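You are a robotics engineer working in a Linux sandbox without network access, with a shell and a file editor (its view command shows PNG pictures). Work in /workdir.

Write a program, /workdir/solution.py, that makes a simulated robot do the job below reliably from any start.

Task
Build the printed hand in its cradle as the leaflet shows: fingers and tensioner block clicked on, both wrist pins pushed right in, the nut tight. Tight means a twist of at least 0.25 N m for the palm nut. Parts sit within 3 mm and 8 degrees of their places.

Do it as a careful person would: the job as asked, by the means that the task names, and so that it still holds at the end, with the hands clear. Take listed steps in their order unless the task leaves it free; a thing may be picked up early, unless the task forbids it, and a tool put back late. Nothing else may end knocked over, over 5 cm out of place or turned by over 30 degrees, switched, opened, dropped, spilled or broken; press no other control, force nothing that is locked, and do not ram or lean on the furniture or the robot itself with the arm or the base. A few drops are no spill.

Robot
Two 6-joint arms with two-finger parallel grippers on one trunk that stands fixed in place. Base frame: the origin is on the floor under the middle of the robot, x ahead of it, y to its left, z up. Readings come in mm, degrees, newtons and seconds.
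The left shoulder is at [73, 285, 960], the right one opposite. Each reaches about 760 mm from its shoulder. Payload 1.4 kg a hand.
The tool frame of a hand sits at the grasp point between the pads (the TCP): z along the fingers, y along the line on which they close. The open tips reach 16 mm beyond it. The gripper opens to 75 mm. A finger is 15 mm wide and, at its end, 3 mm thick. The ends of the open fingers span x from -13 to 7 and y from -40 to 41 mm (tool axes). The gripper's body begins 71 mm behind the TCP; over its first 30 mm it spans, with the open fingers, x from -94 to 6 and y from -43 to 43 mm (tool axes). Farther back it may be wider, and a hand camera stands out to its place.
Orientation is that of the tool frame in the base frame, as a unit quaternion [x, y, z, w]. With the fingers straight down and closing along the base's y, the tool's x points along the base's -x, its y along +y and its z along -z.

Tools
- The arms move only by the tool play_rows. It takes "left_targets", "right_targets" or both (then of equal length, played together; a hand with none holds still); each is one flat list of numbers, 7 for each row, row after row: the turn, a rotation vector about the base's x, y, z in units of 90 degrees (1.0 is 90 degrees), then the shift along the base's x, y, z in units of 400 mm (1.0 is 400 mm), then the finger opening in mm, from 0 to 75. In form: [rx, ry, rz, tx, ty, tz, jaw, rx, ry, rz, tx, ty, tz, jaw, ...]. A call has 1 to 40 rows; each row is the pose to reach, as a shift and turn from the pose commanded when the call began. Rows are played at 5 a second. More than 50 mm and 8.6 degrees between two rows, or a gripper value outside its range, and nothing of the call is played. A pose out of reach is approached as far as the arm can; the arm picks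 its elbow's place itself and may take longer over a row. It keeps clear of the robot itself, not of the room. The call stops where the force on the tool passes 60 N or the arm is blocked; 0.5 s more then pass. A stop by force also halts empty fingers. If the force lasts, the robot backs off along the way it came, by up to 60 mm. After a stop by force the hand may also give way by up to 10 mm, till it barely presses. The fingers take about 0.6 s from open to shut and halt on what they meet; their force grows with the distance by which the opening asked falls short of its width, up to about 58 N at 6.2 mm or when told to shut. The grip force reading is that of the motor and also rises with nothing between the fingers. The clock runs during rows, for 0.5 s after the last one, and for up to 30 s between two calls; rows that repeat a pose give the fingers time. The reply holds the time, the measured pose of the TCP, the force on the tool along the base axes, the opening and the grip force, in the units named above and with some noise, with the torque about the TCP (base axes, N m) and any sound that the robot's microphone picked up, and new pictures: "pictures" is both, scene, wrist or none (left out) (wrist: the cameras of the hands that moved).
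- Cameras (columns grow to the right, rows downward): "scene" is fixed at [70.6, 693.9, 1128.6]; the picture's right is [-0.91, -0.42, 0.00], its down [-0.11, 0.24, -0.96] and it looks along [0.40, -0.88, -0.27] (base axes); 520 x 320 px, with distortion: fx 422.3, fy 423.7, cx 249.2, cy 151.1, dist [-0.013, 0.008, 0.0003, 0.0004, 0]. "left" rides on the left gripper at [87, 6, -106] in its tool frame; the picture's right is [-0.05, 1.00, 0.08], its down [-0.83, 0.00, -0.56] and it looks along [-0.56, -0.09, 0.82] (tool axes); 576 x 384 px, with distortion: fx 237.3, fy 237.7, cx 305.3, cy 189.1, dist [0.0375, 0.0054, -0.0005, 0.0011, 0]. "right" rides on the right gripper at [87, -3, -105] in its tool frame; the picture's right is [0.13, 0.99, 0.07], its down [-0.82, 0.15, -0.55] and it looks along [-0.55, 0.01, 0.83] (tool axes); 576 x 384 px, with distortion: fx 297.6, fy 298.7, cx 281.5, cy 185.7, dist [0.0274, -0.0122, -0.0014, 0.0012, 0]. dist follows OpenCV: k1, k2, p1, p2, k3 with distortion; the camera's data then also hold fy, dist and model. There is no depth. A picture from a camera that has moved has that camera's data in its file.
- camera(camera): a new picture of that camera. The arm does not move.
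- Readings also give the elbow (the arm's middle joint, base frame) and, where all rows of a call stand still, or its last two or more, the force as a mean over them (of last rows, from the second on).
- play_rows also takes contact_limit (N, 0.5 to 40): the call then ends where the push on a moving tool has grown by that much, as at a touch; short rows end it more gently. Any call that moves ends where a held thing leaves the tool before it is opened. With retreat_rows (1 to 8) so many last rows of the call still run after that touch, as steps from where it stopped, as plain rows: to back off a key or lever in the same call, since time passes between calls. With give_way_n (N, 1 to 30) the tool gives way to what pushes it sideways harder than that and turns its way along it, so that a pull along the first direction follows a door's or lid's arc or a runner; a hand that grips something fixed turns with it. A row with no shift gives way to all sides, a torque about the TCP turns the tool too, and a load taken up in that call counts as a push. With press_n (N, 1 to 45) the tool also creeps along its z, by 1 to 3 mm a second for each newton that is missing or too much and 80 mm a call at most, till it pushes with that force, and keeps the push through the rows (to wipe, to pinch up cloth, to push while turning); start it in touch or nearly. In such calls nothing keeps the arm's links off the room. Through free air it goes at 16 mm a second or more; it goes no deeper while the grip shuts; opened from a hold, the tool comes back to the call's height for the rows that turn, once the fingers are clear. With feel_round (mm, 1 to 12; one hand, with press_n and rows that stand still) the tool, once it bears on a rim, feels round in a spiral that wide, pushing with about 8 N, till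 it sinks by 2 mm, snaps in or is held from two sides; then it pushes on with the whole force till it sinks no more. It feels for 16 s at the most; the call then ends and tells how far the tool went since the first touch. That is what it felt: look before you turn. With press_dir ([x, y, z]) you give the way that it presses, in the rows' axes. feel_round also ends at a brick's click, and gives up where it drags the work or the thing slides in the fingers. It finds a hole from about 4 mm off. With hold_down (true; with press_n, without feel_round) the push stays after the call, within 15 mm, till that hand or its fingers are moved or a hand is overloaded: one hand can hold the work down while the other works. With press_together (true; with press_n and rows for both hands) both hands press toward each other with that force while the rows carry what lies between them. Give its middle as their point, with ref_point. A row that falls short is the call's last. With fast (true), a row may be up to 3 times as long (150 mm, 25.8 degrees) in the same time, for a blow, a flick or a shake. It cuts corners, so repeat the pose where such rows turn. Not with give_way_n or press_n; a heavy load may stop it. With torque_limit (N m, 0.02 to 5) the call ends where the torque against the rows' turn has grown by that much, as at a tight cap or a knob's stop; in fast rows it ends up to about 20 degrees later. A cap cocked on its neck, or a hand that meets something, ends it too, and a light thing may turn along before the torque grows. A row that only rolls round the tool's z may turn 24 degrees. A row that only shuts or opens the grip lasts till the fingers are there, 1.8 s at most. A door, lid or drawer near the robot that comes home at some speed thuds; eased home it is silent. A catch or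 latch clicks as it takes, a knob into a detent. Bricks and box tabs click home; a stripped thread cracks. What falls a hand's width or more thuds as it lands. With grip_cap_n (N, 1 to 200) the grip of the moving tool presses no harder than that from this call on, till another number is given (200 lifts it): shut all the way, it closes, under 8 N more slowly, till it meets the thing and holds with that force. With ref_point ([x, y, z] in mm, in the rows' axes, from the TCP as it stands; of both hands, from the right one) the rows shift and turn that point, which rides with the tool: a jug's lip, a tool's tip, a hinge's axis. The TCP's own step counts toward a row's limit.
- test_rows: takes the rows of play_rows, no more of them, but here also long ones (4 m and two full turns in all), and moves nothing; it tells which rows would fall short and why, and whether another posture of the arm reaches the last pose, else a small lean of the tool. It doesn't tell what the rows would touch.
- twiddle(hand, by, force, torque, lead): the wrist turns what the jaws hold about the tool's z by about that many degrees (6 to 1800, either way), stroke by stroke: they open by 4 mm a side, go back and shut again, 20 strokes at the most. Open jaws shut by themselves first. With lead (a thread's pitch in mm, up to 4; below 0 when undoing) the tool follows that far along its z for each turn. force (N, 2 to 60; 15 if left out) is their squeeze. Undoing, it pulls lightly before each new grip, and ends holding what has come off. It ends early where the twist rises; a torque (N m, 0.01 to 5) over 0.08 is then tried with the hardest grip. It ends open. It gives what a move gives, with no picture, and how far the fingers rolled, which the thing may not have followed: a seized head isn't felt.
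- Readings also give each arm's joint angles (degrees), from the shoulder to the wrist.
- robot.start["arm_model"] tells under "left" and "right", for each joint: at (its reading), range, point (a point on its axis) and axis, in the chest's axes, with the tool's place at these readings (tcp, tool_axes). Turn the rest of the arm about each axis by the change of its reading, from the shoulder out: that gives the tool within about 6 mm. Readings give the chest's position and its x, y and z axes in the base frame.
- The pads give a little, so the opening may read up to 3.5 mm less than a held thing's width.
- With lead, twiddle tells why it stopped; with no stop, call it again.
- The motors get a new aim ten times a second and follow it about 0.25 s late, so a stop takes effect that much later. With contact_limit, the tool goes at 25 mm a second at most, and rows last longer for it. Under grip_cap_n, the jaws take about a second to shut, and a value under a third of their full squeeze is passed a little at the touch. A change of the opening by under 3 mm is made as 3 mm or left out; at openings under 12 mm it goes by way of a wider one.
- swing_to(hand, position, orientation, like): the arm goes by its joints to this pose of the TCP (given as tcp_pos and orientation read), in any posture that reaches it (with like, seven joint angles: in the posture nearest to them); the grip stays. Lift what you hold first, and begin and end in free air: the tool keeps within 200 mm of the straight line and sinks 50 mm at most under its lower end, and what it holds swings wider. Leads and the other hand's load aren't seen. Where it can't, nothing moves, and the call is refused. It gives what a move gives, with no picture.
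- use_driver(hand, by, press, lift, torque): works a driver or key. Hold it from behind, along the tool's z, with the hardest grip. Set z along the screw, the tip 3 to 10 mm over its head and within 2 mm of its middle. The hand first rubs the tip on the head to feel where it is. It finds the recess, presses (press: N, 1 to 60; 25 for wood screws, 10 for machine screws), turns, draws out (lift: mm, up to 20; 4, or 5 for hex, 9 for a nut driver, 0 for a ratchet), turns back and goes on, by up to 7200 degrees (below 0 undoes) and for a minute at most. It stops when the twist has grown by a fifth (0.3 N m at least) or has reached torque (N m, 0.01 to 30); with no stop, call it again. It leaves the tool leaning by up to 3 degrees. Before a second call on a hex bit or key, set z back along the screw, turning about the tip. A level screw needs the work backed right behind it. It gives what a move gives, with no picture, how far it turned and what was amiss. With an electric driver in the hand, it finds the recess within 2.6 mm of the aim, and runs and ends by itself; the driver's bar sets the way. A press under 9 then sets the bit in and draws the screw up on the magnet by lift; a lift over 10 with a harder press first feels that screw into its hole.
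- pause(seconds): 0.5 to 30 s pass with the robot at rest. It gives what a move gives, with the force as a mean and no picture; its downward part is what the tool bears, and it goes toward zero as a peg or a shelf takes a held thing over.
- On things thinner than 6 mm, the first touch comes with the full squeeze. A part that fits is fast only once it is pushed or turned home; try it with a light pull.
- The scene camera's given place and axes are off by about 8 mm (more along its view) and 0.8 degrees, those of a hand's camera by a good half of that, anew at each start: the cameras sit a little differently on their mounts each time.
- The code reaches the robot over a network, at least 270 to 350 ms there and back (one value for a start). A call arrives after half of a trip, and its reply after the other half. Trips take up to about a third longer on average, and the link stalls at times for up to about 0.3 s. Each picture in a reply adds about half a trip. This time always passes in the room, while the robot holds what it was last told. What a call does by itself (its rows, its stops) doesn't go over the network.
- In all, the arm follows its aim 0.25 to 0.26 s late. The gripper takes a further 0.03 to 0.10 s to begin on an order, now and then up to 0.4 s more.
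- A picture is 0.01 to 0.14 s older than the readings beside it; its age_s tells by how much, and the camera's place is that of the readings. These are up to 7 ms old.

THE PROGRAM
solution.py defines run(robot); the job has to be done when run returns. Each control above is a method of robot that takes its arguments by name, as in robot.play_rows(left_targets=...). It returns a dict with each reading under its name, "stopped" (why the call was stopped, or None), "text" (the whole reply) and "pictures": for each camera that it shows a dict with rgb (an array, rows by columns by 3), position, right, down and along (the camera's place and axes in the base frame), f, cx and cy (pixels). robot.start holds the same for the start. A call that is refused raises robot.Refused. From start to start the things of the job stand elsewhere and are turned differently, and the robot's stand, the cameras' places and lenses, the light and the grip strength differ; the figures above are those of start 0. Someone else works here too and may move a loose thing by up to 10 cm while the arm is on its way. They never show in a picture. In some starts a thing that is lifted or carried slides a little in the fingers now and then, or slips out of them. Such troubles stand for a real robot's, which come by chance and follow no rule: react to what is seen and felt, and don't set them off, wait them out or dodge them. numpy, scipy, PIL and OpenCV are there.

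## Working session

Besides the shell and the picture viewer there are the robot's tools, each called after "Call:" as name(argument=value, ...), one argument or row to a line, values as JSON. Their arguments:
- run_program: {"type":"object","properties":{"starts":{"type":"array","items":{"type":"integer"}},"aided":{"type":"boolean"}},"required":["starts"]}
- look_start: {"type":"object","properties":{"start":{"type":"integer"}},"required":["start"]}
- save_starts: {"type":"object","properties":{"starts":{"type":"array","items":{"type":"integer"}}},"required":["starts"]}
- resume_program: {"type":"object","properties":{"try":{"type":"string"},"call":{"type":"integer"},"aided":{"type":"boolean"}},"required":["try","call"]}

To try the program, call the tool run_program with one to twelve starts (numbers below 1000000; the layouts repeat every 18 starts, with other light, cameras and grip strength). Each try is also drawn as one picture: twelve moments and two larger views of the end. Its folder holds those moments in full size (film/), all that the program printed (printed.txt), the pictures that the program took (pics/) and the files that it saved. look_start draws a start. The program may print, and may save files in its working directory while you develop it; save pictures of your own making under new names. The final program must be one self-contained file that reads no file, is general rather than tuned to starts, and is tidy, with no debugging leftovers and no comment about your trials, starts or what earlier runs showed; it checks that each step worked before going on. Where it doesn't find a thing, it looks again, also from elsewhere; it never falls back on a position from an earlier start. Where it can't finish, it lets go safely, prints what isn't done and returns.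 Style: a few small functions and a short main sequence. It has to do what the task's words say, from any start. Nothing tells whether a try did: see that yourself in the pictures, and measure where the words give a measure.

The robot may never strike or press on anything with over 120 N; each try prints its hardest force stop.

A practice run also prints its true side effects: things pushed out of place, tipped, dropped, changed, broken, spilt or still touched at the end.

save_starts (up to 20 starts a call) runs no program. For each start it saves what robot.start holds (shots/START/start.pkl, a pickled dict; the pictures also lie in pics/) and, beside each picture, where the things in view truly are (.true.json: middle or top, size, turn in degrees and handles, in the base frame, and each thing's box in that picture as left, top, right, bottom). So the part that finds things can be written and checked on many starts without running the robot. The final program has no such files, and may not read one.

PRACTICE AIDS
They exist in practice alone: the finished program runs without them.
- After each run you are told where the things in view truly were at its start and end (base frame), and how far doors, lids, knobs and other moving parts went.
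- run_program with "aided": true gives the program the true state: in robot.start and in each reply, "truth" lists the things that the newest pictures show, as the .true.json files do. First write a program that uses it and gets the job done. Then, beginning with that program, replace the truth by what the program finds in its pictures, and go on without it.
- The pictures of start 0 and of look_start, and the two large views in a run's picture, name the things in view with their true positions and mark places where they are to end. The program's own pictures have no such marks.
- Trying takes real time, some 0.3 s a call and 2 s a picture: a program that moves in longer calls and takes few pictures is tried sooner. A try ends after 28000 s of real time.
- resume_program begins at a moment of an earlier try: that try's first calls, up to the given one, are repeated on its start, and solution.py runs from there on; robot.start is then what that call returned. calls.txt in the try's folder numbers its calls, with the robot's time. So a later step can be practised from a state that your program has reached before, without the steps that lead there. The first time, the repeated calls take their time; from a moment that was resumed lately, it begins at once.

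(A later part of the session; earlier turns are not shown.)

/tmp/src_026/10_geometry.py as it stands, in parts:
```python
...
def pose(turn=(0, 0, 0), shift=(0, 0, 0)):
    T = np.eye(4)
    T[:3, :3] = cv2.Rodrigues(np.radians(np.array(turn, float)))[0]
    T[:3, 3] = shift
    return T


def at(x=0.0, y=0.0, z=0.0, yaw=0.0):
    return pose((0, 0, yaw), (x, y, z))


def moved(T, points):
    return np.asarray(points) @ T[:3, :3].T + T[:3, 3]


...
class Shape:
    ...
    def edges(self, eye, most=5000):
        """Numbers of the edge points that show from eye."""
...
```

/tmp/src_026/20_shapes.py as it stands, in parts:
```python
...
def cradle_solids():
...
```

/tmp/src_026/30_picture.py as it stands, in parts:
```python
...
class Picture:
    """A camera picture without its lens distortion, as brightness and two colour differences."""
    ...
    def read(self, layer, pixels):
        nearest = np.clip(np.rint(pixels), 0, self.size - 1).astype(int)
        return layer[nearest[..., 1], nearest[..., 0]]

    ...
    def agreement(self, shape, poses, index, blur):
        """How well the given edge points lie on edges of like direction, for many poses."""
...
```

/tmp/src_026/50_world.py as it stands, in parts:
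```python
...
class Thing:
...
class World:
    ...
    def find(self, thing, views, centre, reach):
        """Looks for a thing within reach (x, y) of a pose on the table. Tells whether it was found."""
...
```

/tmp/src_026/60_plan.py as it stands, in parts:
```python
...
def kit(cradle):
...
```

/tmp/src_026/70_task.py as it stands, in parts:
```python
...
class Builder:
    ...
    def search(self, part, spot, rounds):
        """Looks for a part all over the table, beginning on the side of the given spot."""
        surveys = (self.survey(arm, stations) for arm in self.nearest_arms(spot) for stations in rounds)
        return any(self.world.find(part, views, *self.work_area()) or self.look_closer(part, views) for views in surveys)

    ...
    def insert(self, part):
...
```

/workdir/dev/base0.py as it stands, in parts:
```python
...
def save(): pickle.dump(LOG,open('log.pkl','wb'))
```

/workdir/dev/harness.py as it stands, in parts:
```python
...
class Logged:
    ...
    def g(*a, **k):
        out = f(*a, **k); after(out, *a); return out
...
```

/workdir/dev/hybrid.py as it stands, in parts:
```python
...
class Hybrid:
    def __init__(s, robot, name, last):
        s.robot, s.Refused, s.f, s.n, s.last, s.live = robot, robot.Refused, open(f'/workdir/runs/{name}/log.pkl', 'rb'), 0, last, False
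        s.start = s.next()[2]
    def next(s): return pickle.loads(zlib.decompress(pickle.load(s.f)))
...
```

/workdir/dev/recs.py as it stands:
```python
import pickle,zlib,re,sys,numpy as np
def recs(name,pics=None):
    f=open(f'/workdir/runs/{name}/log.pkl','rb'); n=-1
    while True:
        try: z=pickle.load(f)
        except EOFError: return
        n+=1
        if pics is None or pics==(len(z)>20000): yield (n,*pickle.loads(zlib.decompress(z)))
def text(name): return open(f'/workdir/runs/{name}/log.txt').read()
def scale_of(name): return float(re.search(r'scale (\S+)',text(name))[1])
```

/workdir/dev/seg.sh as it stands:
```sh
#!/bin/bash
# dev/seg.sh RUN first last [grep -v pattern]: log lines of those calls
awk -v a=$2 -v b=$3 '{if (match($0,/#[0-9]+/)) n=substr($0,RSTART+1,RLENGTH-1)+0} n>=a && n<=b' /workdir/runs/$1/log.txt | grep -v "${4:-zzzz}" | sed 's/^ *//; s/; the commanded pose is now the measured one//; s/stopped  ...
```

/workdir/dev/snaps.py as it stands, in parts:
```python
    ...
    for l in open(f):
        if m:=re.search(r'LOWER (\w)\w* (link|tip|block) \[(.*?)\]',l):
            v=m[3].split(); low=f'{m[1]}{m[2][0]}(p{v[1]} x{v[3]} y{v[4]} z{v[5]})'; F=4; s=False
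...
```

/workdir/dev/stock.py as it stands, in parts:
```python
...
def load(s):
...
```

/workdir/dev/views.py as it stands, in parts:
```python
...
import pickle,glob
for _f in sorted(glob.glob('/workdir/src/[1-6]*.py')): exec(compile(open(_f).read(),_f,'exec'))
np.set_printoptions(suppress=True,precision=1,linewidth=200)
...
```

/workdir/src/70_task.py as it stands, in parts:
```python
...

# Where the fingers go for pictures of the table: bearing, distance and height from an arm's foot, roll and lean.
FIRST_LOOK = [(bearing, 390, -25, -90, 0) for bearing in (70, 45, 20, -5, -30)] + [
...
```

Call:
run_program(
  starts=[54,55,56,58,61,64,66,67,69,71],
  aided=true,
)

```text
start 54: the program ran to its end; ended at 498 s after 290 calls; force stops 0; side effects: none; picture: runs/026_start54/film.png
truly, at the start (base frame, mm): printed palm middle [301.0, -71.0, 761.0], turned -76.0 degrees; tendon bar middle [381.0, -658.0, 750.0], turned -165.0 degrees; palm cover middle [454.0, -21.0, 747.0], turned -97.0 degrees; forearm cuff middle [618.0, 162.0, 769.0], turned -154.0 degrees; wrist pin middle [435.0, -423.0, 751.0], turned 164.0 degrees; wrist pin middle [496.0, -397.0, 751.0], turned -48.0 degrees; thumb link middle [323.0, 97.0, 751.0], turned 57.0 degrees; thumb tip middle [618.0, -189.0, 751.0], turned 121.0 degrees; finger link middle [539.0, -462.0, 751.0], turned -23.0 degrees; finger tip middle [488.0, 114.0, 751.0], turned 56.0 degrees; finger link middle [416.0, -121.0, 751.0], turned 94.0 degrees; finger tip middle [477.0, -737.0, 751.0], turned -156.0 degrees; finger link middle [306.0, -442.0, 751.0], turned 136.0 degrees; finger tip middle [282.0, -330.0, 751.0], turned 168.0 degrees; finger link middle [616.0, -106.0, 751.0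], turned 17.0 degrees; finger tip middle [565.0, 11.0, 751.0], turned -27.0 degrees
truly, at the end (base frame, mm): printed palm middle [486.0, -255.0, 782.0], turned -83.0 degrees; tendon bar middle [381.0, -658.0, 750.0], turned -165.0 degrees; palm cover middle [454.0, -21.0, 747.0], turned -97.0 degrees; forearm cuff middle [395.0, -276.0, 790.0], turned -83.0 degrees; wrist pin middle [444.0, -310.0, 776.0], turned 166.0 degrees; thumb link middle [323.0, 97.0, 751.0], turned 57.0 degrees; thumb tip middle [618.0, -189.0, 751.0], turned 121.0 degrees; finger link middle [539.0, -462.0, 751.0], turned -23.0 degrees; finger tip middle [477.0, -737.0, 751.0], turned -156.0 degrees; finger link middle [306.0, -442.0, 751.0], turned 136.0 degrees; finger tip middle [282.0, -330.0, 751.0], turned 168.0 degrees; finger link middle [616.0, -106.0, 751.0], turned 17.0 degrees; finger tip middle [565.0, 11.0, 751.0], turned -27.0 degrees; palm nut middle [594.0, -624.0, 749.0], turned -132.0 degrees; switch board middle [419.0, 789.0, 752.0], turned -87.0 degrees

start 55: the program ran to its end; ended at 1176 s after 608 calls; force stops 0; side effects: none; picture: runs/026_start55/film.png
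truly, at the start (base frame, mm): printed palm middle [526.0, 55.0, 759.0], turned 24.0 degrees; tendon bar middle [325.0, -771.0, 749.0], turned -58.0 degrees; palm cover middle [404.0, -52.0, 746.0], turned 110.0 degrees; forearm cuff middle [261.0, -108.0, 766.0], turned -160.0 degrees; wrist pin middle [498.0, -200.0, 750.0], turned -92.0 degrees; wrist pin middle [574.0, -555.0, 750.0], turned -153.0 degrees; thumb link middle [294.0, -557.0, 750.0], turned 59.0 degrees; thumb tip middle [419.0, -398.0, 750.0], turned -61.0 degrees; finger link middle [490.0, -539.0, 750.0], turned -102.0 degrees; finger tip middle [334.0, -511.0, 750.0], turned 101.0 degrees; finger link middle [531.0, -105.0, 750.0], turned 21.0 degrees; finger tip middle [271.0, 54.0, 750.0], turned 104.0 degrees; finger link middle [571.0, -446.0, 750.0], turned 23.0 degrees; finger tip middle [223.0, -268.0, 750.0], turned 76.0 degrees; finger link middle [238.0, -629.0, 750.0], turned -89.0 degrees; finger tip middle [309.0, 128.0, 750.0], turned 14.0 degrees
truly, at the end (base frame, mm): printed palm middle [399.0, -275.0, 778.0], turned -83.0 degrees; tendon bar middle [325.0, -771.0, 749.0], turned -58.0 degrees; forearm cuff middle [316.0, -294.0, 785.0], turned -83.0 degrees; wrist pin middle [360.0, -324.0, 772.0], turned -19.0 degrees; thumb link middle [294.0, -557.0, 750.0], turned 59.0 degrees; thumb tip middle [419.0, -398.0, 750.0], turned -61.0 degrees; finger link middle [490.0, -539.0, 750.0], turned -102.0 degrees; finger tip middle [334.0, -511.0, 750.0], turned 101.0 degrees; finger link middle [531.0, -105.0, 750.0], turned 21.0 degrees; finger link middle [571.0, -446.0, 750.0], turned 23.0 degrees; finger tip middle [223.0, -268.0, 750.0], turned 76.0 degrees; finger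 link middle [238.0, -629.0, 750.0], turned -89.0 degrees; palm nut middle [301.0, -618.0, 748.0], turned -65.0 degrees; tensioner block middle [309.0, -295.0, 807.0], turned 97.0 degrees; switch board middle [327.0, 768.0, 752.0], turned -87.0 degrees

start 56: the program ran to its end; ended at 706 s after 447 calls; force stops 0; side effects: none; picture: runs/026_start56/film.png
truly, at the start (base frame, mm): printed palm middle [276.0, -181.0, 764.0], turned 53.0 degrees; tendon bar middle [360.0, -467.0, 754.0], turned 103.0 degrees; palm cover middle [352.0, 9.0, 752.0], turned -101.0 degrees; forearm cuff middle [461.0, -93.0, 771.0], turned 14.0 degrees; wrist pin middle [439.0, -226.0, 755.0], turned -110.0 degrees; wrist pin middle [318.0, -537.0, 755.0], turned 60.0 degrees; thumb link middle [240.0, 29.0, 756.0], turned -161.0 degrees; thumb tip middle [197.0, -332.0, 756.0], turned -137.0 degrees; finger link middle [386.0, 136.0, 756.0], turned 36.0 degrees; finger tip middle [191.0, -545.0, 756.0], turned 128.0 degrees; finger link middle [248.0, -474.0, 756.0], turned -65.0 degrees; finger tip middle [370.0, -559.0, 756.0], turned 174.0 degrees; finger link middle [436.0, -482.0, 756.0], turned -3.0 degrees; finger tip middle [519.0, 59.0, 756.0], turned 50.0 degrees; finger link middle [412.0, -720.0, 756.0], turned 127.0 degrees; finger tip middle [257.0, -583.0, 756.0], turned 23.0 degrees
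truly, at the end (base frame, mm): printed palm middle [366.0, -342.0, 783.0], turned -94.0 degrees; tendon bar middle [360.0, -467.0, 754.0], turned 103.0 degrees; forearm cuff middle [282.0, -347.0, 790.0], turned -93.0 degrees; wrist pin middle [320.0, -384.0, 778.0], turned 155.0 degrees; thumb link middle [240.0, 29.0, 756.0], turned -161.0 degrees; thumb tip middle [197.0, -332.0, 756.0], turned -137.0 degrees; finger link middle [386.0, 136.0, 756.0], turned 36.0 degrees; finger tip middle [191.0, -545.0, 756.0], turned 128.0 degrees; finger link middle [248.0, -474.0, 756.0], turned -65.0 degrees; finger tip middle [370.0, -559.0, 756.0], turned 174.0 degrees; finger link middle [436.0, -482.0, 756.0], turned -3.0 degrees; finger link middle [412.0, -720.0, 756.0], turned 127.0 degrees; finger tip middle [257.0, -583.0, 756.0], turned 23.0 degrees; tensioner block middle [275.0, -347.0, 812.0], turned -94.0 degrees; switch board middle [484.0, 697.0, 757.0], turned -97.0 degrees

start 58: the program ran to its end; ended at 767 s after 461 calls; force stops 0; side effects: none; picture: runs/026_start58/film.png
truly, at the start (base frame, mm): printed palm middle [333.0, -132.0, 751.0], turned -114.0 degrees; tendon bar middle [477.0, -723.0, 740.0], turned 11.0 degrees; palm cover middle [441.0, -150.0, 738.0], turned -167.0 degrees; forearm cuff middle [503.0, 75.0, 758.0], turned -28.0 degrees; wrist pin middle [249.0, -320.0, 741.0], turned -95.0 degrees; wrist pin middle [480.0, -540.0, 741.0], turned -86.0 degrees; thumb link middle [347.0, -649.0, 742.0], turned 29.0 degrees; thumb tip middle [396.0, -587.0, 742.0], turned -146.0 degrees; finger link middle [237.0, -588.0, 742.0], turned 119.0 degrees; finger tip middle [543.0, -458.0, 742.0],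 turned -100.0 degrees; finger link middle [486.0, -25.0, 742.0], turned 104.0 degrees; finger tip middle [262.0, -414.0, 742.0], turned -25.0 degrees; finger link middle [446.0, -539.0, 742.0], turned 170.0 degrees; finger tip middle [574.0, -234.0, 742.0], turned 152.0 degrees; finger link middle [542.0, -109.0, 742.0], turned -150.0 degrees; finger tip middle [464.0, -483.0, 742.0], turned -63.0 degrees
truly, at the end (base frame, mm): printed palm middle [444.0, -339.0, 771.0], turned -90.0 degrees; tendon bar middle [477.0, -723.0, 740.0], turned 11.0 degrees; palm cover middle [441.0, -150.0, 738.0], turned -167.0 degrees; forearm cuff middle [355.0, -347.0, 778.0], turned -91.0 degrees; wrist pin middle [397.0, -385.0, 765.0], turned 152.0 degrees; thumb link middle [347.0, -649.0, 742.0], turned 29.0 degrees; thumb tip middle [396.0, -587.0, 742.0], turned -146.0 degrees; finger link middle [237.0, -588.0, 742.0], turned 119.0 degrees; finger tip middle [543.0, -458.0, 742.0], turned -100.0 degrees; finger link middle [486.0, -25.0, 742.0], turned 104.0 degrees; finger tip middle [262.0, -414.0, 742.0], turned -25.0 degrees; finger link middle [446.0, -539.0, 742.0], turned 170.0 degrees; finger tip middle [574.0, -234.0, 742.0], turned 152.0 degrees; finger link middle [542.0, -109.0, 742.0], turned -150.0 degrees; finger tip middle [464.0, -483.0, 742.0], turned -63.0 degrees; palm nut middle [270.0, 47.0, 739.0], turned 163.0 degrees

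start 61: the program ran to its end; ended at 1034 s after 651 calls; force stops 0; side effects: none; picture: runs/026_start61/film.png
truly, at the start (base frame, mm): printed palm middle [414.0, 459.0, 764.0], turned 179.0 degrees; tendon bar middle [352.0, 36.0, 752.0], turned 95.0 degrees; palm cover middle [496.0, 575.0, 750.0], turned -6.0 degrees; forearm cuff middle [567.0, 650.0, 772.0], turned 78.0 degrees; wrist pin middle [443.0, 107.0, 753.0], turned 125.0 degrees; wrist pin middle [270.0, -13.0, 753.0], turned -49.0 degrees; thumb link middle [596.0, 154.0, 754.0], turned -89.0 degrees; thumb tip middle [391.0, 548.0, 754.0], turned 59.0 degrees; finger link middle [311.0, 553.0, 754.0], turned -124.0 degrees; finger tip middle [580.0, 84.0, 754.0], turned 154.0 degrees; finger link middle [289.0, -132.0, 754.0], turned -167.0 degrees; finger tip middle [294.0, 84.0, 754.0], turned 28.0 degrees; finger link middle [626.0, 247.0, 754.0], turned 33.0 degrees; finger tip middle [615.0, -30.0, 754.0], turned 42.0 degrees; finger link middle [270.0, 354.0, 754.0], turned 12.0 degrees; finger tip middle [636.0, 367.0, 754.0], turned -144.0 degrees
truly, at the end (base frame, mm): printed palm middle [462.0, 247.0, 785.0], turned -95.0 degrees; tendon bar middle [352.0, 36.0, 752.0], turned 95.0 degrees; palm cover middle [496.0, 575.0, 750.0], turned -6.0 degrees; forearm cuff middle [365.0, 243.0, 793.0], turned -94.0 degrees; wrist pin middle [408.0, 201.0, 779.0], turned -4.0 degrees; wrist pin middle [414.0, 279.0, 779.0], turned 171.0 degrees; thumb link middle [596.0, 154.0, 754.0], turned -89.0 degrees; thumb tip middle [391.0, 548.0, 754.0], turned 59.0 degrees; finger link middle [311.0, 553.0, 754.0], turned -124.0 degrees; finger tip middle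 [580.0, 84.0, 754.0], turned 154.0 degrees; finger link middle [289.0, -132.0, 754.0], turned -167.0 degrees; finger tip middle [294.0, 84.0, 754.0], turned 28.0 degrees; finger link middle [626.0, 247.0, 754.0], turned 33.0 degrees; finger tip middle [615.0, -30.0, 754.0], turned 42.0 degrees; finger link middle [270.0, 354.0, 754.0], turned 12.0 degrees; finger tip middle [636.0, 367.0, 754.0], turned -144.0 degrees

start 64: the program ran to its end; ended at 655 s after 396 calls; force stops 0; side effects: none; picture: runs/026_start64/film.png
truly, at the start (base frame, mm): printed palm middle [605.0, -47.0, 762.0], turned -68.0 degrees; tendon bar middle [449.0, -140.0, 750.0], turned 168.0 degrees; palm cover middle [477.0, -20.0, 748.0], turned -9.0 degrees; forearm cuff middle [294.0, -138.0, 770.0], turned -167.0 degrees; wrist pin middle [500.0, 141.0, 751.0], turned -151.0 degrees; wrist pin middle [499.0, -465.0, 751.0], turned -78.0 degrees; thumb link middle [604.0, -208.0, 752.0], turned -29.0 degrees; thumb tip middle [370.0, -629.0, 752.0], turned -7.0 degrees; finger link middle [491.0, -591.0, 752.0], turned 25.0 degrees; finger tip middle [381.0, -460.0, 752.0], turned 132.0 degrees; finger link middle [328.0, -531.0, 752.0], turned -73.0 degrees; finger tip middle [433.0, -693.0, 752.0], turned 72.0 degrees; finger link middle [305.0, -673.0, 752.0], turned 62.0 degrees; finger tip middle [336.0, -23.0, 752.0], turned 113.0 degrees; finger link middle [256.0, -367.0, 752.0], turned -160.0 degrees; finger tip middle [266.0, 20.0, 752.0], turned -61.0 degrees
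truly, at the end (base frame, mm): printed palm middle [464.0, -297.0, 784.0], turned -83.0 degrees; palm cover middle [477.0, -20.0, 748.0], turned -9.0 degrees; forearm cuff middle [369.0, -319.0, 792.0], turned -83.0 degrees; wrist pin middle [420.0, -353.0, 778.0], turned -16.0 degrees; thumb link middle [604.0, -208.0, 752.0], turned -29.0 degrees; thumb tip middle [370.0, -629.0, 752.0], turned -7.0 degrees; finger link middle [491.0, -591.0, 752.0], turned 25.0 degrees; finger tip middle [381.0, -460.0, 752.0], turned 132.0 degrees; finger link middle [328.0, -531.0, 752.0], turned -73.0 degrees; finger tip middle [433.0, -693.0, 752.0], turned 72.0 degrees; finger link middle [305.0, -673.0, 752.0], turned 62.0 degrees; finger tip middle [336.0, -23.0, 752.0], turned 113.0 degrees; finger link middle [256.0, -367.0, 752.0], turned -160.0 degrees; finger tip middle [266.0, 20.0, 752.0], turned -61.0 degrees; palm nut middle [342.0, -437.0, 749.0], turned -33.0 degrees; tensioner block middle [361.0, -320.0, 817.0], turned -83.0 degrees

start 66: the program ran to its end; ended at 1467 s after 901 calls; force stops 0; side effects: hand pin is still touched; picture: runs/026_start66/film.png
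truly, at the start (base frame, mm): printed palm middle [617.0, 276.0, 762.0], turned 114.0 degrees; tendon bar middle [269.0, 106.0, 750.0], turned -91.0 degrees; palm cover middle [659.0, 153.0, 748.0], turned 32.0 degrees; forearm cuff middle [473.0, 92.0, 769.0], turned 77.0 degrees; wrist pin middle [338.0, 149.0, 751.0], turned 139.0 degrees; thumb link middle [337.0, -489.0, 752.0], turned 167.0 degrees; thumb tip middle [453.0, -242.0, 752.0], turned 168.0 degrees; finger link middle [428.0, -439.0, 752.0], turned 111.0 degrees; finger tip middle [279.0, -208.0, 752.0], turned -170.0 degrees; finger link middle [285.0, -7.0, 752.0], turned -5.0 degrees; finger tip middle [298.0, -285.0, 752.0], turned 139.0 degrees; finger link middle [535.0, -326.0, 752.0], turned 146.0 degrees; finger tip middle [404.0, -504.0, 752.0], turned 14.0 degrees; finger link middle [395.0, -406.0, 752.0], turned -64.0 degrees; finger tip middle [478.0, -413.0, 752.0], turned -143.0 degrees; palm nut middle [595.0, 123.0, 749.0], turned 69.0 degrees
truly, at the end (base frame, mm): printed palm middle [485.0, -101.0, 782.0], turned -85.0 degrees; tendon bar middle [269.0, 106.0, 750.0], turned -91.0 degrees; palm cover middle [659.0, 153.0, 748.0], turned 32.0 degrees; forearm cuff middle [396.0, -120.0, 790.0], turned -84.0 degrees; wrist pin middle [444.0, -154.0, 778.0], turned 9.0 degrees; wrist pin middle [435.0, -78.0, 776.0], turned 10.0 degrees; thumb link middle [337.0, -489.0, 752.0], turned 167.0 degrees; thumb tip middle [453.0, -242.0, 752.0], turned 168.0 degrees; finger link middle [428.0, -439.0, 752.0], turned 111.0 degrees; finger tip middle [279.0, -208.0, 752.0], turned -170.0 degrees; finger link middle [285.0, -7.0, 752.0], turned -5.0 degrees; finger tip middle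 [298.0, -285.0, 752.0], turned 139.0 degrees; finger link middle [535.0, -326.0, 752.0], turned 146.0 degrees; finger tip middle [404.0, -504.0, 752.0], turned 14.0 degrees; finger link middle [395.0, -406.0, 752.0], turned -64.0 degrees; finger tip middle [478.0, -413.0, 752.0], turned -143.0 degrees

start 67: the program ran to its end; ended at 566 s after 342 calls; force stops 0; side effects: none; picture: runs/026_start67/film.png
truly, at the start (base frame, mm): printed palm middle [351.0, -94.0, 760.0], turned -90.0 degrees; tendon bar middle [355.0, -458.0, 749.0], turned -38.0 degrees; palm cover middle [548.0, -84.0, 747.0], turned 4.0 degrees; forearm cuff middle [532.0, 47.0, 768.0], turned -88.0 degrees; wrist pin middle [243.0, -324.0, 750.0], turned -164.0 degrees; wrist pin middle [245.0, -251.0, 750.0], turned 129.0 degrees; thumb link middle [516.0, -695.0, 751.0], turned 87.0 degrees; thumb tip middle [482.0, -123.0, 751.0], turned -75.0 degrees; finger link middle [394.0, -653.0, 751.0], turned 128.0 degrees; finger tip middle [306.0, 124.0, 751.0], turned -153.0 degrees; finger link middle [504.0, -596.0, 751.0], turned -89.0 degrees; finger tip middle [414.0, 15.0, 751.0], turned 52.0 degrees; finger link middle [251.0, -4.0, 751.0], turned -31.0 degrees; finger tip middle [474.0, -476.0, 751.0], turned 149.0 degrees; finger link middle [312.0, -504.0, 751.0], turned -96.0 degrees; finger tip middle [574.0, -188.0, 751.0], turned 0.0 degrees
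truly, at the end (base frame, mm): printed palm middle [444.0, -321.0, 780.0], turned -90.0 degrees; tendon bar middle [355.0, -458.0, 749.0], turned -38.0 degrees; forearm cuff middle [354.0, -331.0, 788.0], turned -89.0 degrees; wrist pin middle [397.0, -368.0, 775.0], turned -77.0 degrees; thumb link middle [516.0, -695.0, 751.0], turned 87.0 degrees; finger link middle [394.0, -653.0, 751.0], turned 128.0 degrees; finger tip middle [306.0, 124.0, 751.0], turned -153.0 degrees; finger link middle [504.0, -596.0, 751.0], turned -89.0 degrees; finger link middle [251.0, -4.0, 751.0], turned -31.0 degrees; finger tip middle [474.0, -476.0, 751.0], turned 149.0 degrees; finger link middle [312.0, -504.0, 751.0], turned -96.0 degrees; finger tip middle [574.0, -188.0, 751.0], turned 0.0 degrees; palm nut middle [566.0, -605.0, 748.0], turned 56.0 degrees; tensioner block middle [346.0, -331.0, 811.0], turned 91.0 degrees; switch board middle [482.0, 725.0, 751.0], turned -93.0 degrees

start 69: the program ran to its end; ended at 564 s after 315 calls; force stops 0; side effects: none; picture: runs/026_start69/film.png
truly, at the start (base frame, mm): printed palm middle [298.0, -15.0, 754.0], turned -97.0 degrees; tendon bar middle [178.0, -252.0, 742.0], turned -121.0 degrees; palm cover middle [434.0, -4.0, 740.0], turned -112.0 degrees; forearm cuff middle [649.0, -1.0, 762.0], turned -116.0 degrees; wrist pin middle [311.0, 106.0, 743.0], turned -163.0 degrees; wrist pin middle [366.0, -520.0, 743.0], turned 146.0 degrees; thumb link middle [411.0, -544.0, 744.0], turned 82.0 degrees; thumb tip middle [345.0, -412.0, 744.0], turned -3.0 degrees; finger link middle [277.0, -518.0, 744.0], turned 46.0 degrees; finger tip middle [440.0, -461.0, 744.0], turned -38.0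 degrees; finger link middle [346.0, -605.0, 744.0], turned 38.0 degrees; finger tip middle [251.0, -570.0, 744.0], turned -110.0 degrees; finger link middle [361.0, 176.0, 744.0], turned 123.0 degrees; finger tip middle [183.0, -187.0, 744.0], turned -128.0 degrees; finger link middle [201.0, -482.0, 744.0], turned 80.0 degrees; finger tip middle [530.0, -236.0, 744.0], turned -14.0 degrees
truly, at the end (base frame, mm): printed palm middle [384.0, -283.0, 775.0], turned -91.0 degrees; tendon bar middle [178.0, -252.0, 742.0], turned -121.0 degrees; palm cover middle [434.0, -4.0, 740.0], turned -112.0 degrees; forearm cuff middle [289.0, -293.0, 783.0], turned -91.0 degrees; wrist pin middle [335.0, -333.0, 769.0], turned -23.0 degrees; thumb link middle [411.0, -544.0, 744.0], turned 82.0 degrees; thumb tip middle [345.0, -412.0, 744.0], turned -3.0 degrees; finger link middle [277.0, -518.0, 744.0], turned 46.0 degrees; finger tip middle [440.0, -461.0, 744.0], turned -38.0 degrees; finger link middle [346.0, -605.0, 744.0], turned 38.0 degrees; finger tip middle [251.0, -570.0, 744.0], turned -110.0 degrees; finger link middle [361.0, 176.0, 744.0], turned 123.0 degrees; finger tip middle [183.0, -187.0, 744.0], turned -128.0 degrees; finger link middle [201.0, -482.0, 744.0], turned 80.0 degrees; finger tip middle [530.0, -236.0, 744.0], turned -14.0 degrees; palm nut middle [183.0, -613.0, 741.0], turned -28.0 degrees

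start 71: the program ran to its end; ended at 573 s after 351 calls; force stops 0; side effects: none; picture: runs/026_start71/film.png
truly, at the start (base frame, mm): printed palm middle [586.0, 65.0, 755.0], turned 40.0 degrees; tendon bar middle [246.0, -390.0, 743.0], turned 97.0 degrees; palm cover middle [421.0, -118.0, 740.0], turned 127.0 degrees; forearm cuff middle [280.0, -106.0, 763.0], turned -105.0 degrees; wrist pin middle [239.0, -265.0, 744.0], turned 77.0 degrees; wrist pin middle [483.0, -686.0, 744.0], turned -93.0 degrees; thumb link middle [373.0, -13.0, 745.0], turned 165.0 degrees; thumb tip middle [453.0, -497.0, 745.0], turned -82.0 degrees; finger link middle [634.0, -504.0, 745.0], turned -123.0 degrees; finger tip middle [599.0, -441.0, 745.0], turned -160.0 degrees; finger link middle [444.0, -23.0, 745.0], turned -86.0 degrees; finger tip middle [480.0, 58.0, 745.0], turned 57.0 degrees; finger link middle [390.0, -557.0, 745.0], turned 103.0 degrees; finger tip middle [403.0, -620.0, 745.0], turned -177.0 degrees; finger link middle [576.0, -656.0, 745.0], turned -10.0 degrees; finger tip middle [474.0, -581.0, 745.0], turned 58.0 degrees
truly, at the end (base frame, mm): printed palm middle [451.0, -363.0, 776.0], turned -84.0 degrees; tendon bar middle [246.0, -390.0, 743.0], turned 97.0 degrees; palm cover middle [421.0, -118.0, 740.0], turned 127.0 degrees; forearm cuff middle [356.0, -383.0, 784.0], turned -85.0 degrees; wrist pin middle [406.0, -418.0, 770.0], turned -19.0 degrees; wrist pin middle [398.0, -339.0, 770.0], turned -153.0 degrees; thumb tip middle [453.0, -497.0, 745.0], turned -82.0 degrees; finger link middle [634.0, -504.0, 745.0], turned -123.0 degrees; finger tip middle [599.0, -441.0, 745.0], turned -160.0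 degrees; finger link middle [444.0, -23.0, 745.0], turned -86.0 degrees; finger tip middle [480.0, 58.0, 745.0], turned 57.0 degrees; finger link middle [390.0, -557.0, 745.0], turned 103.0 degrees; finger tip middle [403.0, -620.0, 745.0], turned -177.0 degrees; finger link middle [576.0, -656.0, 745.0], turned -10.0 degrees; finger tip middle [475.0, -581.0, 745.0], turned 59.0 degrees; palm nut middle [560.0, -543.0, 742.0], turned 14.0 degrees
```

```bash
cd /workdir && cat > dev/pinlog.py <<'E'
# python3 dev/pinlog.py PREFIX : compact story of cuff/pins/block per start
import sys,re,os
for d in sorted(os.listdir('/workdir/runs')):
    if not d.startswith(sys.argv[1]): continue
    t=open(f'/workdir/runs/{d}/log.txt').read(); t=t[max(t.find('FAST cuff'),0):]; row=[]
    for l in t.split('\n'):
        n=re.search(r'#(\d+)',l); n=n and n.group(1)
        if m:=re.search(r'GAUGE (f|s)\w+ wrist pin (\S+)',l):
            row.append(m.group(2)) if m.group(1)=='f' else row.__setitem__(-1,row[-1]+'/'+m.group(2))
        elif m:=re.search(r'(TAP|LEVEL|NUDGE) (\w)',l): row.append(m.group(1)[0]+m.group(2))
        elif m:=re.search(r'LOWER (\w)',l): row.append('v'+m.group(1))
        elif m:=re.search(r'FAST (\w)',l): row.append('OK'+m.group(1)+'#'+n)
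        elif 'BRIDGE' in l: row.append('BR')
        elif 'TUG' in l: row.append('TUG'+l.split()[-1][0])
        elif m:=re.search(r'F=\[\S+, \S+, (\S+)\].*heard: (\w+)',l): row.append(m.group(2)+'@'+m.group(1).split('.')[0])
        elif m:=re.match(r'(\w)[\w ]+: (.*)',l): row.append('!'+m.group(1)+':'+m.group(2)[:22].replace(' ','_'))
        elif 'ENOUGH' in l or 'built' in l: row.append(l.split()[-1])
    print(d[9:],' '.join(row))
E
python3 dev/pinlog.py 026
```

```text
Traceback (most recent call last):
  File "/workdir/dev/pinlog.py", line 12, in <module>
    elif m:=re.search(r'FAST (\w)',l): row.append('OK'+m.group(1)+'#'+n)
                                                  ~~~~~~~~~~~~~~~~~~~^~
TypeError: can only concatenate str (not "NoneType") to str
```

```bash
cd /workdir && sed -i "s/n=n and n.group(1)/n=n.group(1) if n else ''/" dev/pinlog.py && python3 dev/pinlog.py 026
```

```text
54 OKc# vf OKf#161 vs OKs#196 1.8/2.5 Ts 2.2/0.5 Tf 0.2/1.2 snap@7 vt OKt#260 1.5/2.8 Ts 2.2/0.2 Tf 0.5/1.0 !N:green_link,_yellow_lin
55 OKc# vf OKf#200 vs OKs#496 2.8/-0.5 Tf 0.0/2.2 Ts 1.5/-0.2 vt BR snap@33 OKt#592 2.2/0.2 Tf 0.0/1.5 !N:green_link,_yellow_lin
56 OKc# vf OKf#156 vs OKs#196 6.5/1.0 Lf 1.5/4.8 Ls 5.8/0.2 Lf 1.8/2.2 Ts 3.2/-0.2 Tf 1.5/4.2 Ls 5.0/2.0 Ts 5.0/-0.2 Lf 0.5/1.2 vt BR snap@24 OKt#398 2.0/2.2 Ts 2.8/0.5 Tf 0.2/1.8 Ts 1.2/-0.5 !N:green_link,_yellow_lin
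58 OKc# vf OKf#160 vs OKs#221 3.0/-0.2 Tf 0.2/4.8 Ls 5.5/1.2 Lf 1.0/3.5 Ls 6.5/4.5 Ls inf/1.5 vf OKf#379 0.5/4.8 Ls 2.5/2.0 Tf -1.0/3.0 Ts -0.8/0.2 snap@7 vt OKt#458 1.0/1.5 !N:green_link,_yellow_lin
61 OKc# vf OKf#169 vs OKs#215 2.2/5.0 Tf 0.0/6.0 Ls 2.2/1.0 Tf -0.2/2.0 Ts 0.2/0.8 vt BR snap@12 OKt#333 1.5/2.5 Ts 3.8/-0.2 Lf 5.2/2.8 Ts 6.2/1.0 Lf 1.8/3.0 Ts 3.5/1.2 Lf inf/inf vf OKf#496 -0.5/inf vs OKs#566 0.8/3.0 Ls 3.5/2.2 Ts 5.0/-0.2 Lf 1.2/2.0 Ts 2.2/0.2 Tf 0.2/1.5 !N:green_link,_yellow_lin
64 OKc# vf OKf#167 vs vs OKs#239 3.2/2.0 Tf 0.8/4.2 Ls 1.5/1.2 snap@7 vt OKt#316 3.0/2.8 Tf 0.8/4.5 Ls 3.0/0.5 Tf 1.8/0.5 Tf 1.8/0.8 Tf -0.2/1.2 !N:green_link,_yellow_lin
66 OKc# vf OKf#287 vs OKs#352 4.5/3.5 Ls 6.8/2.2 Ts 7.0/2.2 Ts 6.5/-0.2 Lf 2.5/5.0 Lf 3.8/5.2 Lf 2.0/5.2 Tf 0.0/5.8 Ls 4.5/5.8 Lf 4.0/7.2 Lf 2.2/6.8 Tf -0.8/7.0 Ls 1.0/2.5 Ls 5.0/0.8 Lf 5.5/5.8 Lf 2.0/6.0 Tf vt BR snap@23 OKt#718 0.8/5.0 Ls 5.0/1.2 Lf 3.8/5.2 Lf -0.5/5.2 Ls 3.0/1.5 Tf 0.5/4.2 Ls 3.5/0.5 Lf 2.0/2.8 Ts 3.5/0.0 Error
67 OKc# vf OKf#194 vs OKs#244 5.8/-0.5 Lf 0.0/1.8 Ts 0.0/1.8 Ts 0.0/0.0 vt snap@1 vt OKt#339 0.2/1.2 !N:green_link,_yellow_lin
69 OKc# vf OKf#178 vs OKs#244 3.2/-1.0 Tf -0.5/1.8 Ts -0.2/-0.5 snap@8 vt OKt#312 1.0/0.8 !N:green_link,_yellow_lin
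71 OKc# vf vf OKf#195 vs OKs#258 3.0/1.2 Tf 0.0/1.2 vt snap@4 vt OKt#321 2.2/2.2 Tf 1.0/2.0 Ts 0.8/0.5 !N:green_link,_yellow_lin
```

```bash
cd /workdir && W=140 dev/seg.sh 026_start55 200 480 'hold' | head -48; echo; W=140 dev/seg.sh 026_start66 150 290 'hold' | head -20
```

```text
#200 RESULT first wrist pin e=0.62 c=0.73 lat 1.6 ray 0.5 rot 1.5 [0.0 -0.0 -0.1 -1.1 0.5 0.0] | true [-1.1 0.8 -0.4] -73 95
#200 FAST first wrist pin True real=479
#200 t=68 PLAN second wrist pin at [667 284 750 70 0] left cost 41 w 25 lean 36  relay [408 101 750 -15 0]
#205 confirm False e=0.31 c=0.98 lat 8.6 ray -1.7 rot 2.1 
#205 find second wrist pin 1v 0.29 [642 283 750 -42 0] 
#205 t=69 PLAN second wrist pin at [642 283 750 -42 0] left cost 31 w 17 lean 30  relay [408 101 750 -15 0]
#207 confirm False e=0.22 c=0.72 lat 3.4 ray -0.3 rot 0.5 
#207 find second wrist pin 1v 0.27 NOT FOUND 
#213 find second wrist pin 3v 0.27 NOT FOUND 
#231 find second wrist pin 8v 0.27 NOT FOUND 
#240 find second wrist pin 3v 0.27 NOT FOUND 
#246 find second wrist pin 3v 0.27 NOT FOUND 
#267 find second wrist pin 9v 0.38 [666 283 750 73 0] 
#267 t=75 PLAN second wrist pin at [666 283 750 73 0] left cost 40 w 25 lean 30  relay [408 101 750 -15 0]
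#270 confirm False e=0.34 c=0.84 lat 5.7 ray 0.3 rot 1.8 
#270 find second wrist pin 1v 0.29 [640 284 750 -40 0] 
#270 t=76 PLAN second wrist pin at [640 284 750 -40 0] left cost 30 w 17 lean 24  relay [408 101 750 -15 0]
#272 confirm False e=0.25 c=0.76 lat 3.6 ray -0.5 rot 0.4 
#272 find second wrist pin 1v 0.27 NOT FOUND 
#278 find second wrist pin 3v 0.27 NOT FOUND 
#295 find second wrist pin 8v 0.27 NOT FOUND 
#304 find second wrist pin 3v 0.27 NOT FOUND 
#310 find second wrist pin 3v 0.27 NOT FOUND 
#331 find second wrist pin 9v 0.31 [667 284 750 69 0] 
#331 t=83 PLAN second wrist pin at [667 284 750 69 0] left cost 41 w 25 lean 36  relay [408 101 750 -15 0]
#334 confirm False e=0.24 c=0.74 lat 1.4 ray 0.3 rot 1.4 
#334 find second wrist pin 1v 0.29 [723 254 750 -3 0] 
#334 t=84 PLAN second wrist pin at [723 254 750 -3 0] left cost 48 w 17 lean 42  relay [508 1 750 -30 0]
#336 confirm False e=0.03 c=0.47 lat 6.3 ray 1.4 rot 0.5 
#336 find second wrist pin 1v 0.27 NOT FOUND 
#343 find second wrist pin 3v 0.27 NOT FOUND 
#361 find second wrist pin 8v 0.27 NOT FOUND 
#370 find second wrist pin 3v 0.27 NOT FOUND 
#377 find second wrist pin 3v 0.27 NOT FOUND 
#398 find second wrist pin 9v 0.27 NOT FOUND 
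#405 find second wrist pin 3v 0.27 NOT FOUND 
#415 find second wrist pin 3v 0.27 NOT FOUND 
#433 find second wrist pin 8v 0.42 [573 -558 750 27 0] | true [-0.7 2.1 -0.2] -153 90
#433 t=95 PLAN second wrist pin at [573 -558 750 27 0] right cost 34 w 25 lean 30  relay [509 -482 750 60 0]
#436 confirm True e=0.62 c=0.98 lat 0.5 ray -1.0 rot 0.5 | true [-0.2 1.6 -0.2] -153 90
#440 confirm True e=0.64 c=0.97 lat 1.9 ray -3.0 rot 2.0 | true [-1.5 0.3 -0.1] -153 90
#455 t=96 PLAN second wrist pin at [509 -482 750 60 0] right cost 2 w 17 lean -18  
#458 confirm True e=0.67 c=0.66 lat 4.6 ray -1.1 rot 2.5 | true [-1.0 0.7 -0.1] -119 90
#463 confirm True e=0.61 c=0.89 lat 0.5 ray 0.0 rot 0.8 | true [-1.0 1.2 -0.0] -119 90

#152 confirm True e=0.72 c=0.85 lat 1.1 ray -3.1 rot 1.0 | true [0.9 0.4 0.8] -30 0
#155 confirm True e=0.75 c=0.90 lat 0.5 ray 0.5 rot 0.5 | true [1.2 0.1 0.8] -30 0
#162 play_rows F=[0.5, -0.1, 0.1] w=0.0 row 5 (right hand): the held thing left the tool
cuff: row 5 (right hand): the held thing left the tool
#166 confirm False e=0.06 c=0.00 lat 3.5 ray 0.8 rot 1.6 | true [-8.0 -2.6 -53.2] -28 0
#166 find cuff 1v 0.60 [416 113 743 62 1] | true [1.5 -0.3 0.8] -28 0
#166 t=68 PLAN cuff at [416 113 743 62 1] right cost 23 w 14 lean 29  
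#168 confirm True e=0.74 c=0.84 lat 0.8 ray -2.4 rot 0.3 | true [0.9 0.1 0.8] -28 0
#171 confirm True e=0.74 c=0.90 lat 1.0 ray 0.9 rot 0.9 | true [1.2 -1.0 0.7] -28 0
#173 confirm True e=0.75 c=0.90 lat 0.2 ray 0.5 rot 0.3 | true [1.2 -0.9 0.8] -28 0
#198 LOWER cuff [-0.2 1.7 -0.4 -11.3 0.2 6.8] base [-0.0 -0.0 0.4 2.1 -0.0 0.6]
#216 LOWER cuff [0.0 -0.3 -0.9 0.1 1.8 1.0] base [0.1 -0.1 0.8 2.0 -0.3 0.6]
#221 RESULT cuff e=0.78 c=0.88 lat 2.4 ray 0.5 rot 0.3 [0.2 -0.1 -0.5 0.8 1.5 0.2] | true [-1.2 -0.1 1.8] -84 0
#221 FAST cuff True real=528
#221 t=72 PLAN first wrist pin at [339 148 751 139 1] left cost 0 w 18 lean -18  relay [371 118 751 120 0]
#227 confirm True e=0.61 c=0.75 lat 0.2 ray -1.6 rot 2.7 | true [0.6 -0.6 -0.0] 139 90
#231 confirm True e=0.57 c=0.93 lat 0.5 ray 0.9 rot 2.0 | true [0.2 -0.3 -0.2] 139 90
#244 t=73 PLAN first wrist pin at [371 118 751 120 0] right cost 2 w 18 lean -24  
#250 confirm True e=0.66 c=0.66 lat 6.5 ray 0.3 rot 1.6 | true [0.9 -0.4 -0.5] 120 90
#253 confirm True e=0.62 c=0.84 lat 0.5 ray 2.2 rot 2.6 | true [0.6 -0.2 -0.7] 120 90
```

```bash
cd /workdir && cat > /tmp/yaw.py <<'E'
import sys,os; sys.path.insert(0,'/workdir/dev')
from recs import *
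src=''.join(open('/workdir/src/'+f).read() for f in sorted(os.listdir('/workdir/src')) if f[0].isdigit())
exec(src)
cr=Thing('cradle','grey',cradle_solids(),2.5); P=kit(cr); palm,cuff,pin=P[0],P[14],P[15]
rows=[]
for d in sorted(x for x in os.listdir('/workdir/runs') if x.startswith('026')):
    G={}; f=open(f'/workdir/runs/{d}/gauges.pkl','rb')
    while True:
        try: g=pickle.load(f); G.setdefault(g[0],[]).append(g)
        except EOFError: break
    for n,nm,kw,r in recs(d,True):
        if n not in G: continue
        pic=Picture(next(iter(r['pictures'].values()))); pic.free=G[n][0][5]
        _,_,_,s,(Tc,Tp,Tu,_),_=G[n][0]
        for _,name,out,s,(_,_,_,T),_ in G[n]:
            if out>2.6: continue
            side=-1 if name[0]=='f' else 1
            dx=moved(inv(Tp)@Tu,(54.4,37*side,14.4))[0]+24.4
            best=[]
            for roll in range(0,60,10):
                c=[(y,l,o) for y in np.arange(-10,10.1,1) for l in np.arange(-2.5,2.6,.25) for o in (-.25,0,.25)]
                poses=np.array([T@at(o,l,0,y)@pose(roll*X) for y,l,o in c]) if roll==0 else poses@pose(10*X)
                idx=pin.shape.edges(inv(T@pose(roll*X))[:3,3]); idx=idx[pin.shape.points[idx,0]<-0.5]
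                a=pic.agreement(pin.shape,poses,idx,0.3); best.append((a.max(),*c[a.argmax()]))
            e,y,l,o=max(best)
            rows.append((int(d[-2:]),n,side,out,dx,y*side,l*side,e))
np.save('/tmp/yaw.npy',rows); R=np.array(rows)
print(len(R))
for lo in np.arange(-2.5,2.5,.5):
    m=(R[:,4]>=lo)&(R[:,4]<lo+.5)
    if m.any(): print('dx %.2f n=%d yaw %.1f +- %.1f  lat %.2f +- %.2f'%(lo+.25,m.sum(),np.median(R[m,5]),R[m,5].std(),np.median(R[m,6]),R[m,6].std()))
E
time python3 /tmp/yaw.py
```

```text
132
dx -1.25 n=1 yaw 4.0 +- 0.0  lat -0.75 +- 0.00
dx -0.75 n=8 yaw 6.0 +- 1.8  lat -1.12 +- 0.62
dx -0.25 n=33 yaw 4.0 +- 2.2  lat -0.50 +- 0.67
dx 0.25 n=44 yaw 2.0 +- 1.8  lat 0.00 +- 0.67
dx 0.75 n=30 yaw -1.0 +- 3.6  lat 0.50 +- 0.50
dx 1.25 n=12 yaw -1.5 +- 1.5  lat 0.75 +- 0.54
dx 1.75 n=4 yaw -3.5 +- 2.9  lat 1.88 +- 0.37
real	0m10.012s
user	0m10.071s
sys	0m0.336s
```

```bash
cd /workdir; cat > dev/tcp.py <<'E'
# python3 dev/tcp.py RUN a b : read TCP (cradle frame), force, opening per call; truth of pins at pictures
import sys; sys.path.insert(0,'/workdir/dev')
from recs import *
from scipy.spatial.transform import Rotation as Ro
name,a,b=sys.argv[1],int(sys.argv[2]),int(sys.argv[3]); g=np.array(re.search(r'level \S+ \[(\S+) (\S+) (\S+) (\S+)',text(name)).groups(),float); c=g[:3]; R=Ro.from_euler('z',-g[3],degrees=True)
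for n,nm,kw,r in recs(name,True):
    if n>b: break
    if n<a: continue
    if nm=='camera':
        o=[(t['name'].split()[-1],*R.apply(t['centre']-c),t.get('tilt')) for t in r.get('truth',[]) if t['name'].split()[-1] in ('pin','cuff','palm') and np.linalg.norm(t['centre']-c)<130]
        print(n,'   ',' | '.join('%s %.0f %.0f %.0f/%s'%x for x in sorted(o,key=lambda x:(x[0],x[2]))))
    else:
        h=kw.get('hand') or ('left' if 'left_targets' in kw else 'right'); Q=Ro.from_quat(r[h+'_orientation'])
        print(n,'%.1f %.1f %.1f'%tuple(R.apply(r[h+'_tcp_pos']+Q.apply((-2,0,8))-c)),'F %.0f %.0f %.0f'%tuple(R.apply(r[h+'_ft_force'])),'w%.0f'%r[h+'_opening'])
E
grep -n "GAUGE f\|LEVEL" runs/026_start66/log.txt | sed -n '7,14p' | cut -c1-100; python3 dev/tcp.py 026_start66 405 475
```

```text
97:  #429 GAUGE first wrist pin 2.5 e=0.64 cuff [-0.2 -0.2 0.3 0.8 0.1 0.2] | true [-0.3 0.2 0.1] -2
101:  #446 LEVEL first wrist pin
102:  #448 GAUGE first wrist pin 3.8 e=0.61 cuff [0.0 -0.2 0.2 0.6 -0.5 0.2] | true [-0.4 0.3 0.4] -
106:  #465 LEVEL first wrist pin
107:  #467 GAUGE first wrist pin 2.0 e=0.61 cuff [-0.0 -0.2 0.4 0.7 0.0 0.2] | true [-0.0 0.7 0.2] -
110:  #480 GAUGE first wrist pin 0.0 e=0.44 cuff [0.2 0.4 0.6 0.2 -0.1 0.2] | true [0.4 0.5 -0.3] -1
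114:  #509 LEVEL second wrist pin
115:  #511 GAUGE first wrist pin 4.5 e=0.38 cuff [0.1 0.1 -1.1 0.1 0.4 0.2] | true [-1.5 1.0 -0.7] -
410     cuff -66 -1 27/0 | palm 25 9 20/0 | pin -23 -45 13/103 | pin -23 36 14/96
413     cuff -66 -1 27/0 | palm 25 9 20/0 | pin -23 -45 13/103 | pin -23 36 14/96
416     cuff -66 -1 27/0 | palm 25 9 20/0 | pin -23 -45 13/103 | pin -23 36 14/96
427     cuff -66 -0 27/0 | palm 24 10 20/0 | pin -23 -40 14/98 | pin -23 41 13/103
429     cuff -66 -0 27/0 | palm 24 10 20/0 | pin -23 -40 14/98 | pin -23 41 13/103
431     cuff -66 -0 27/0 | palm 24 10 20/0 | pin -23 -40 14/98 | pin -23 41 13/103
436     cuff -66 -0 27/0 | palm 24 10 20/0 | pin -23 -40 14/98 | pin -23 41 13/103
446     cuff -66 -0 27/0 | palm 24 10 20/0 | pin -23 -41 14/98 | pin -23 42 13/103
448     cuff -66 -0 27/0 | palm 24 10 20/0 | pin -23 -41 14/98 | pin -23 42 13/103
450     cuff -66 -0 27/0 | palm 24 10 20/0 | pin -23 -41 14/98 | pin -23 42 13/103
454     cuff -66 -0 27/0 | palm 24 10 20/0 | pin -23 -41 14/98 | pin -23 42 13/103
465     cuff -65 -0 27/0 | palm 25 9 20/0 | pin -22 -39 14/96 | pin -23 42 13/103
467     cuff -65 -0 27/0 | palm 25 9 20/0 | pin -22 -39 14/96 | pin -23 42 13/103
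469     cuff -65 -0 27/0 | palm 25 9 20/0 | pin -22 -39 14/96 | pin -23 42 13/103
472     cuff -65 -0 27/0 | palm 25 9 20/0 | pin -22 -39 14/96 | pin -23 42 13/103
```

```bash
cd /workdir && sed -i 's/recs(name,True)/recs(name)/' dev/tcp.py; python3 dev/tcp.py 026_start66 416 427; grep -n "LEVEL" runs/026_start56/log.txt runs/026_start58/log.txt runs/026_start61/log.txt | sed 's/runs.026_start//; s/.log.txt:[0-9]*://; s/wrist pin//' | tr '\n' ' '
```

```text
416     cuff -66 -1 27/0 | palm 25 9 20/0 | pin -23 -45 13/103 | pin -23 36 14/96
417 -22.7 -55.6 29.5 F -5 0 1 w24
418 -21.9 -55.9 10.9 F 2 -1 -0 w24
419 -21.8 -55.3 10.3 F 0 -1 2 w16
420 -23.5 -54.6 13.7 F 5 -0 -1 w16
421 -23.9 -52.4 13.9 F 2 -1 -0 w16
422 -24.5 -51.2 13.5 F 3 -1 -2 w16
423 -24.7 -51.5 13.5 F 2 1 -0 w16
424 -24.6 -51.4 15.4 F -2 -1 -0 w24
425 -23.7 -52.2 67.7 F -0 0 -1 w24
426 -22.5 -52.2 70.0 F 1 0 1 w75
427     cuff -66 -0 27/0 | palm 24 10 20/0 | pin -23 -40 14/98 | pin -23 41 13/103
56  #219 LEVEL first  56  #240 LEVEL second  56  #261 LEVEL first  56  #314 LEVEL second  56  #349 LEVEL first  58  #260 LEVEL second  58  #279 LEVEL first  58  #298 LEVEL second  58  #321 LEVEL second  58  #399 LEVEL second  61  #253 LEVEL second  61  #367 LEVEL first  61  #399 LEVEL first  61  #438 LEVEL first  61  #587 LEVEL second  61  #620 LEVEL first  
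```

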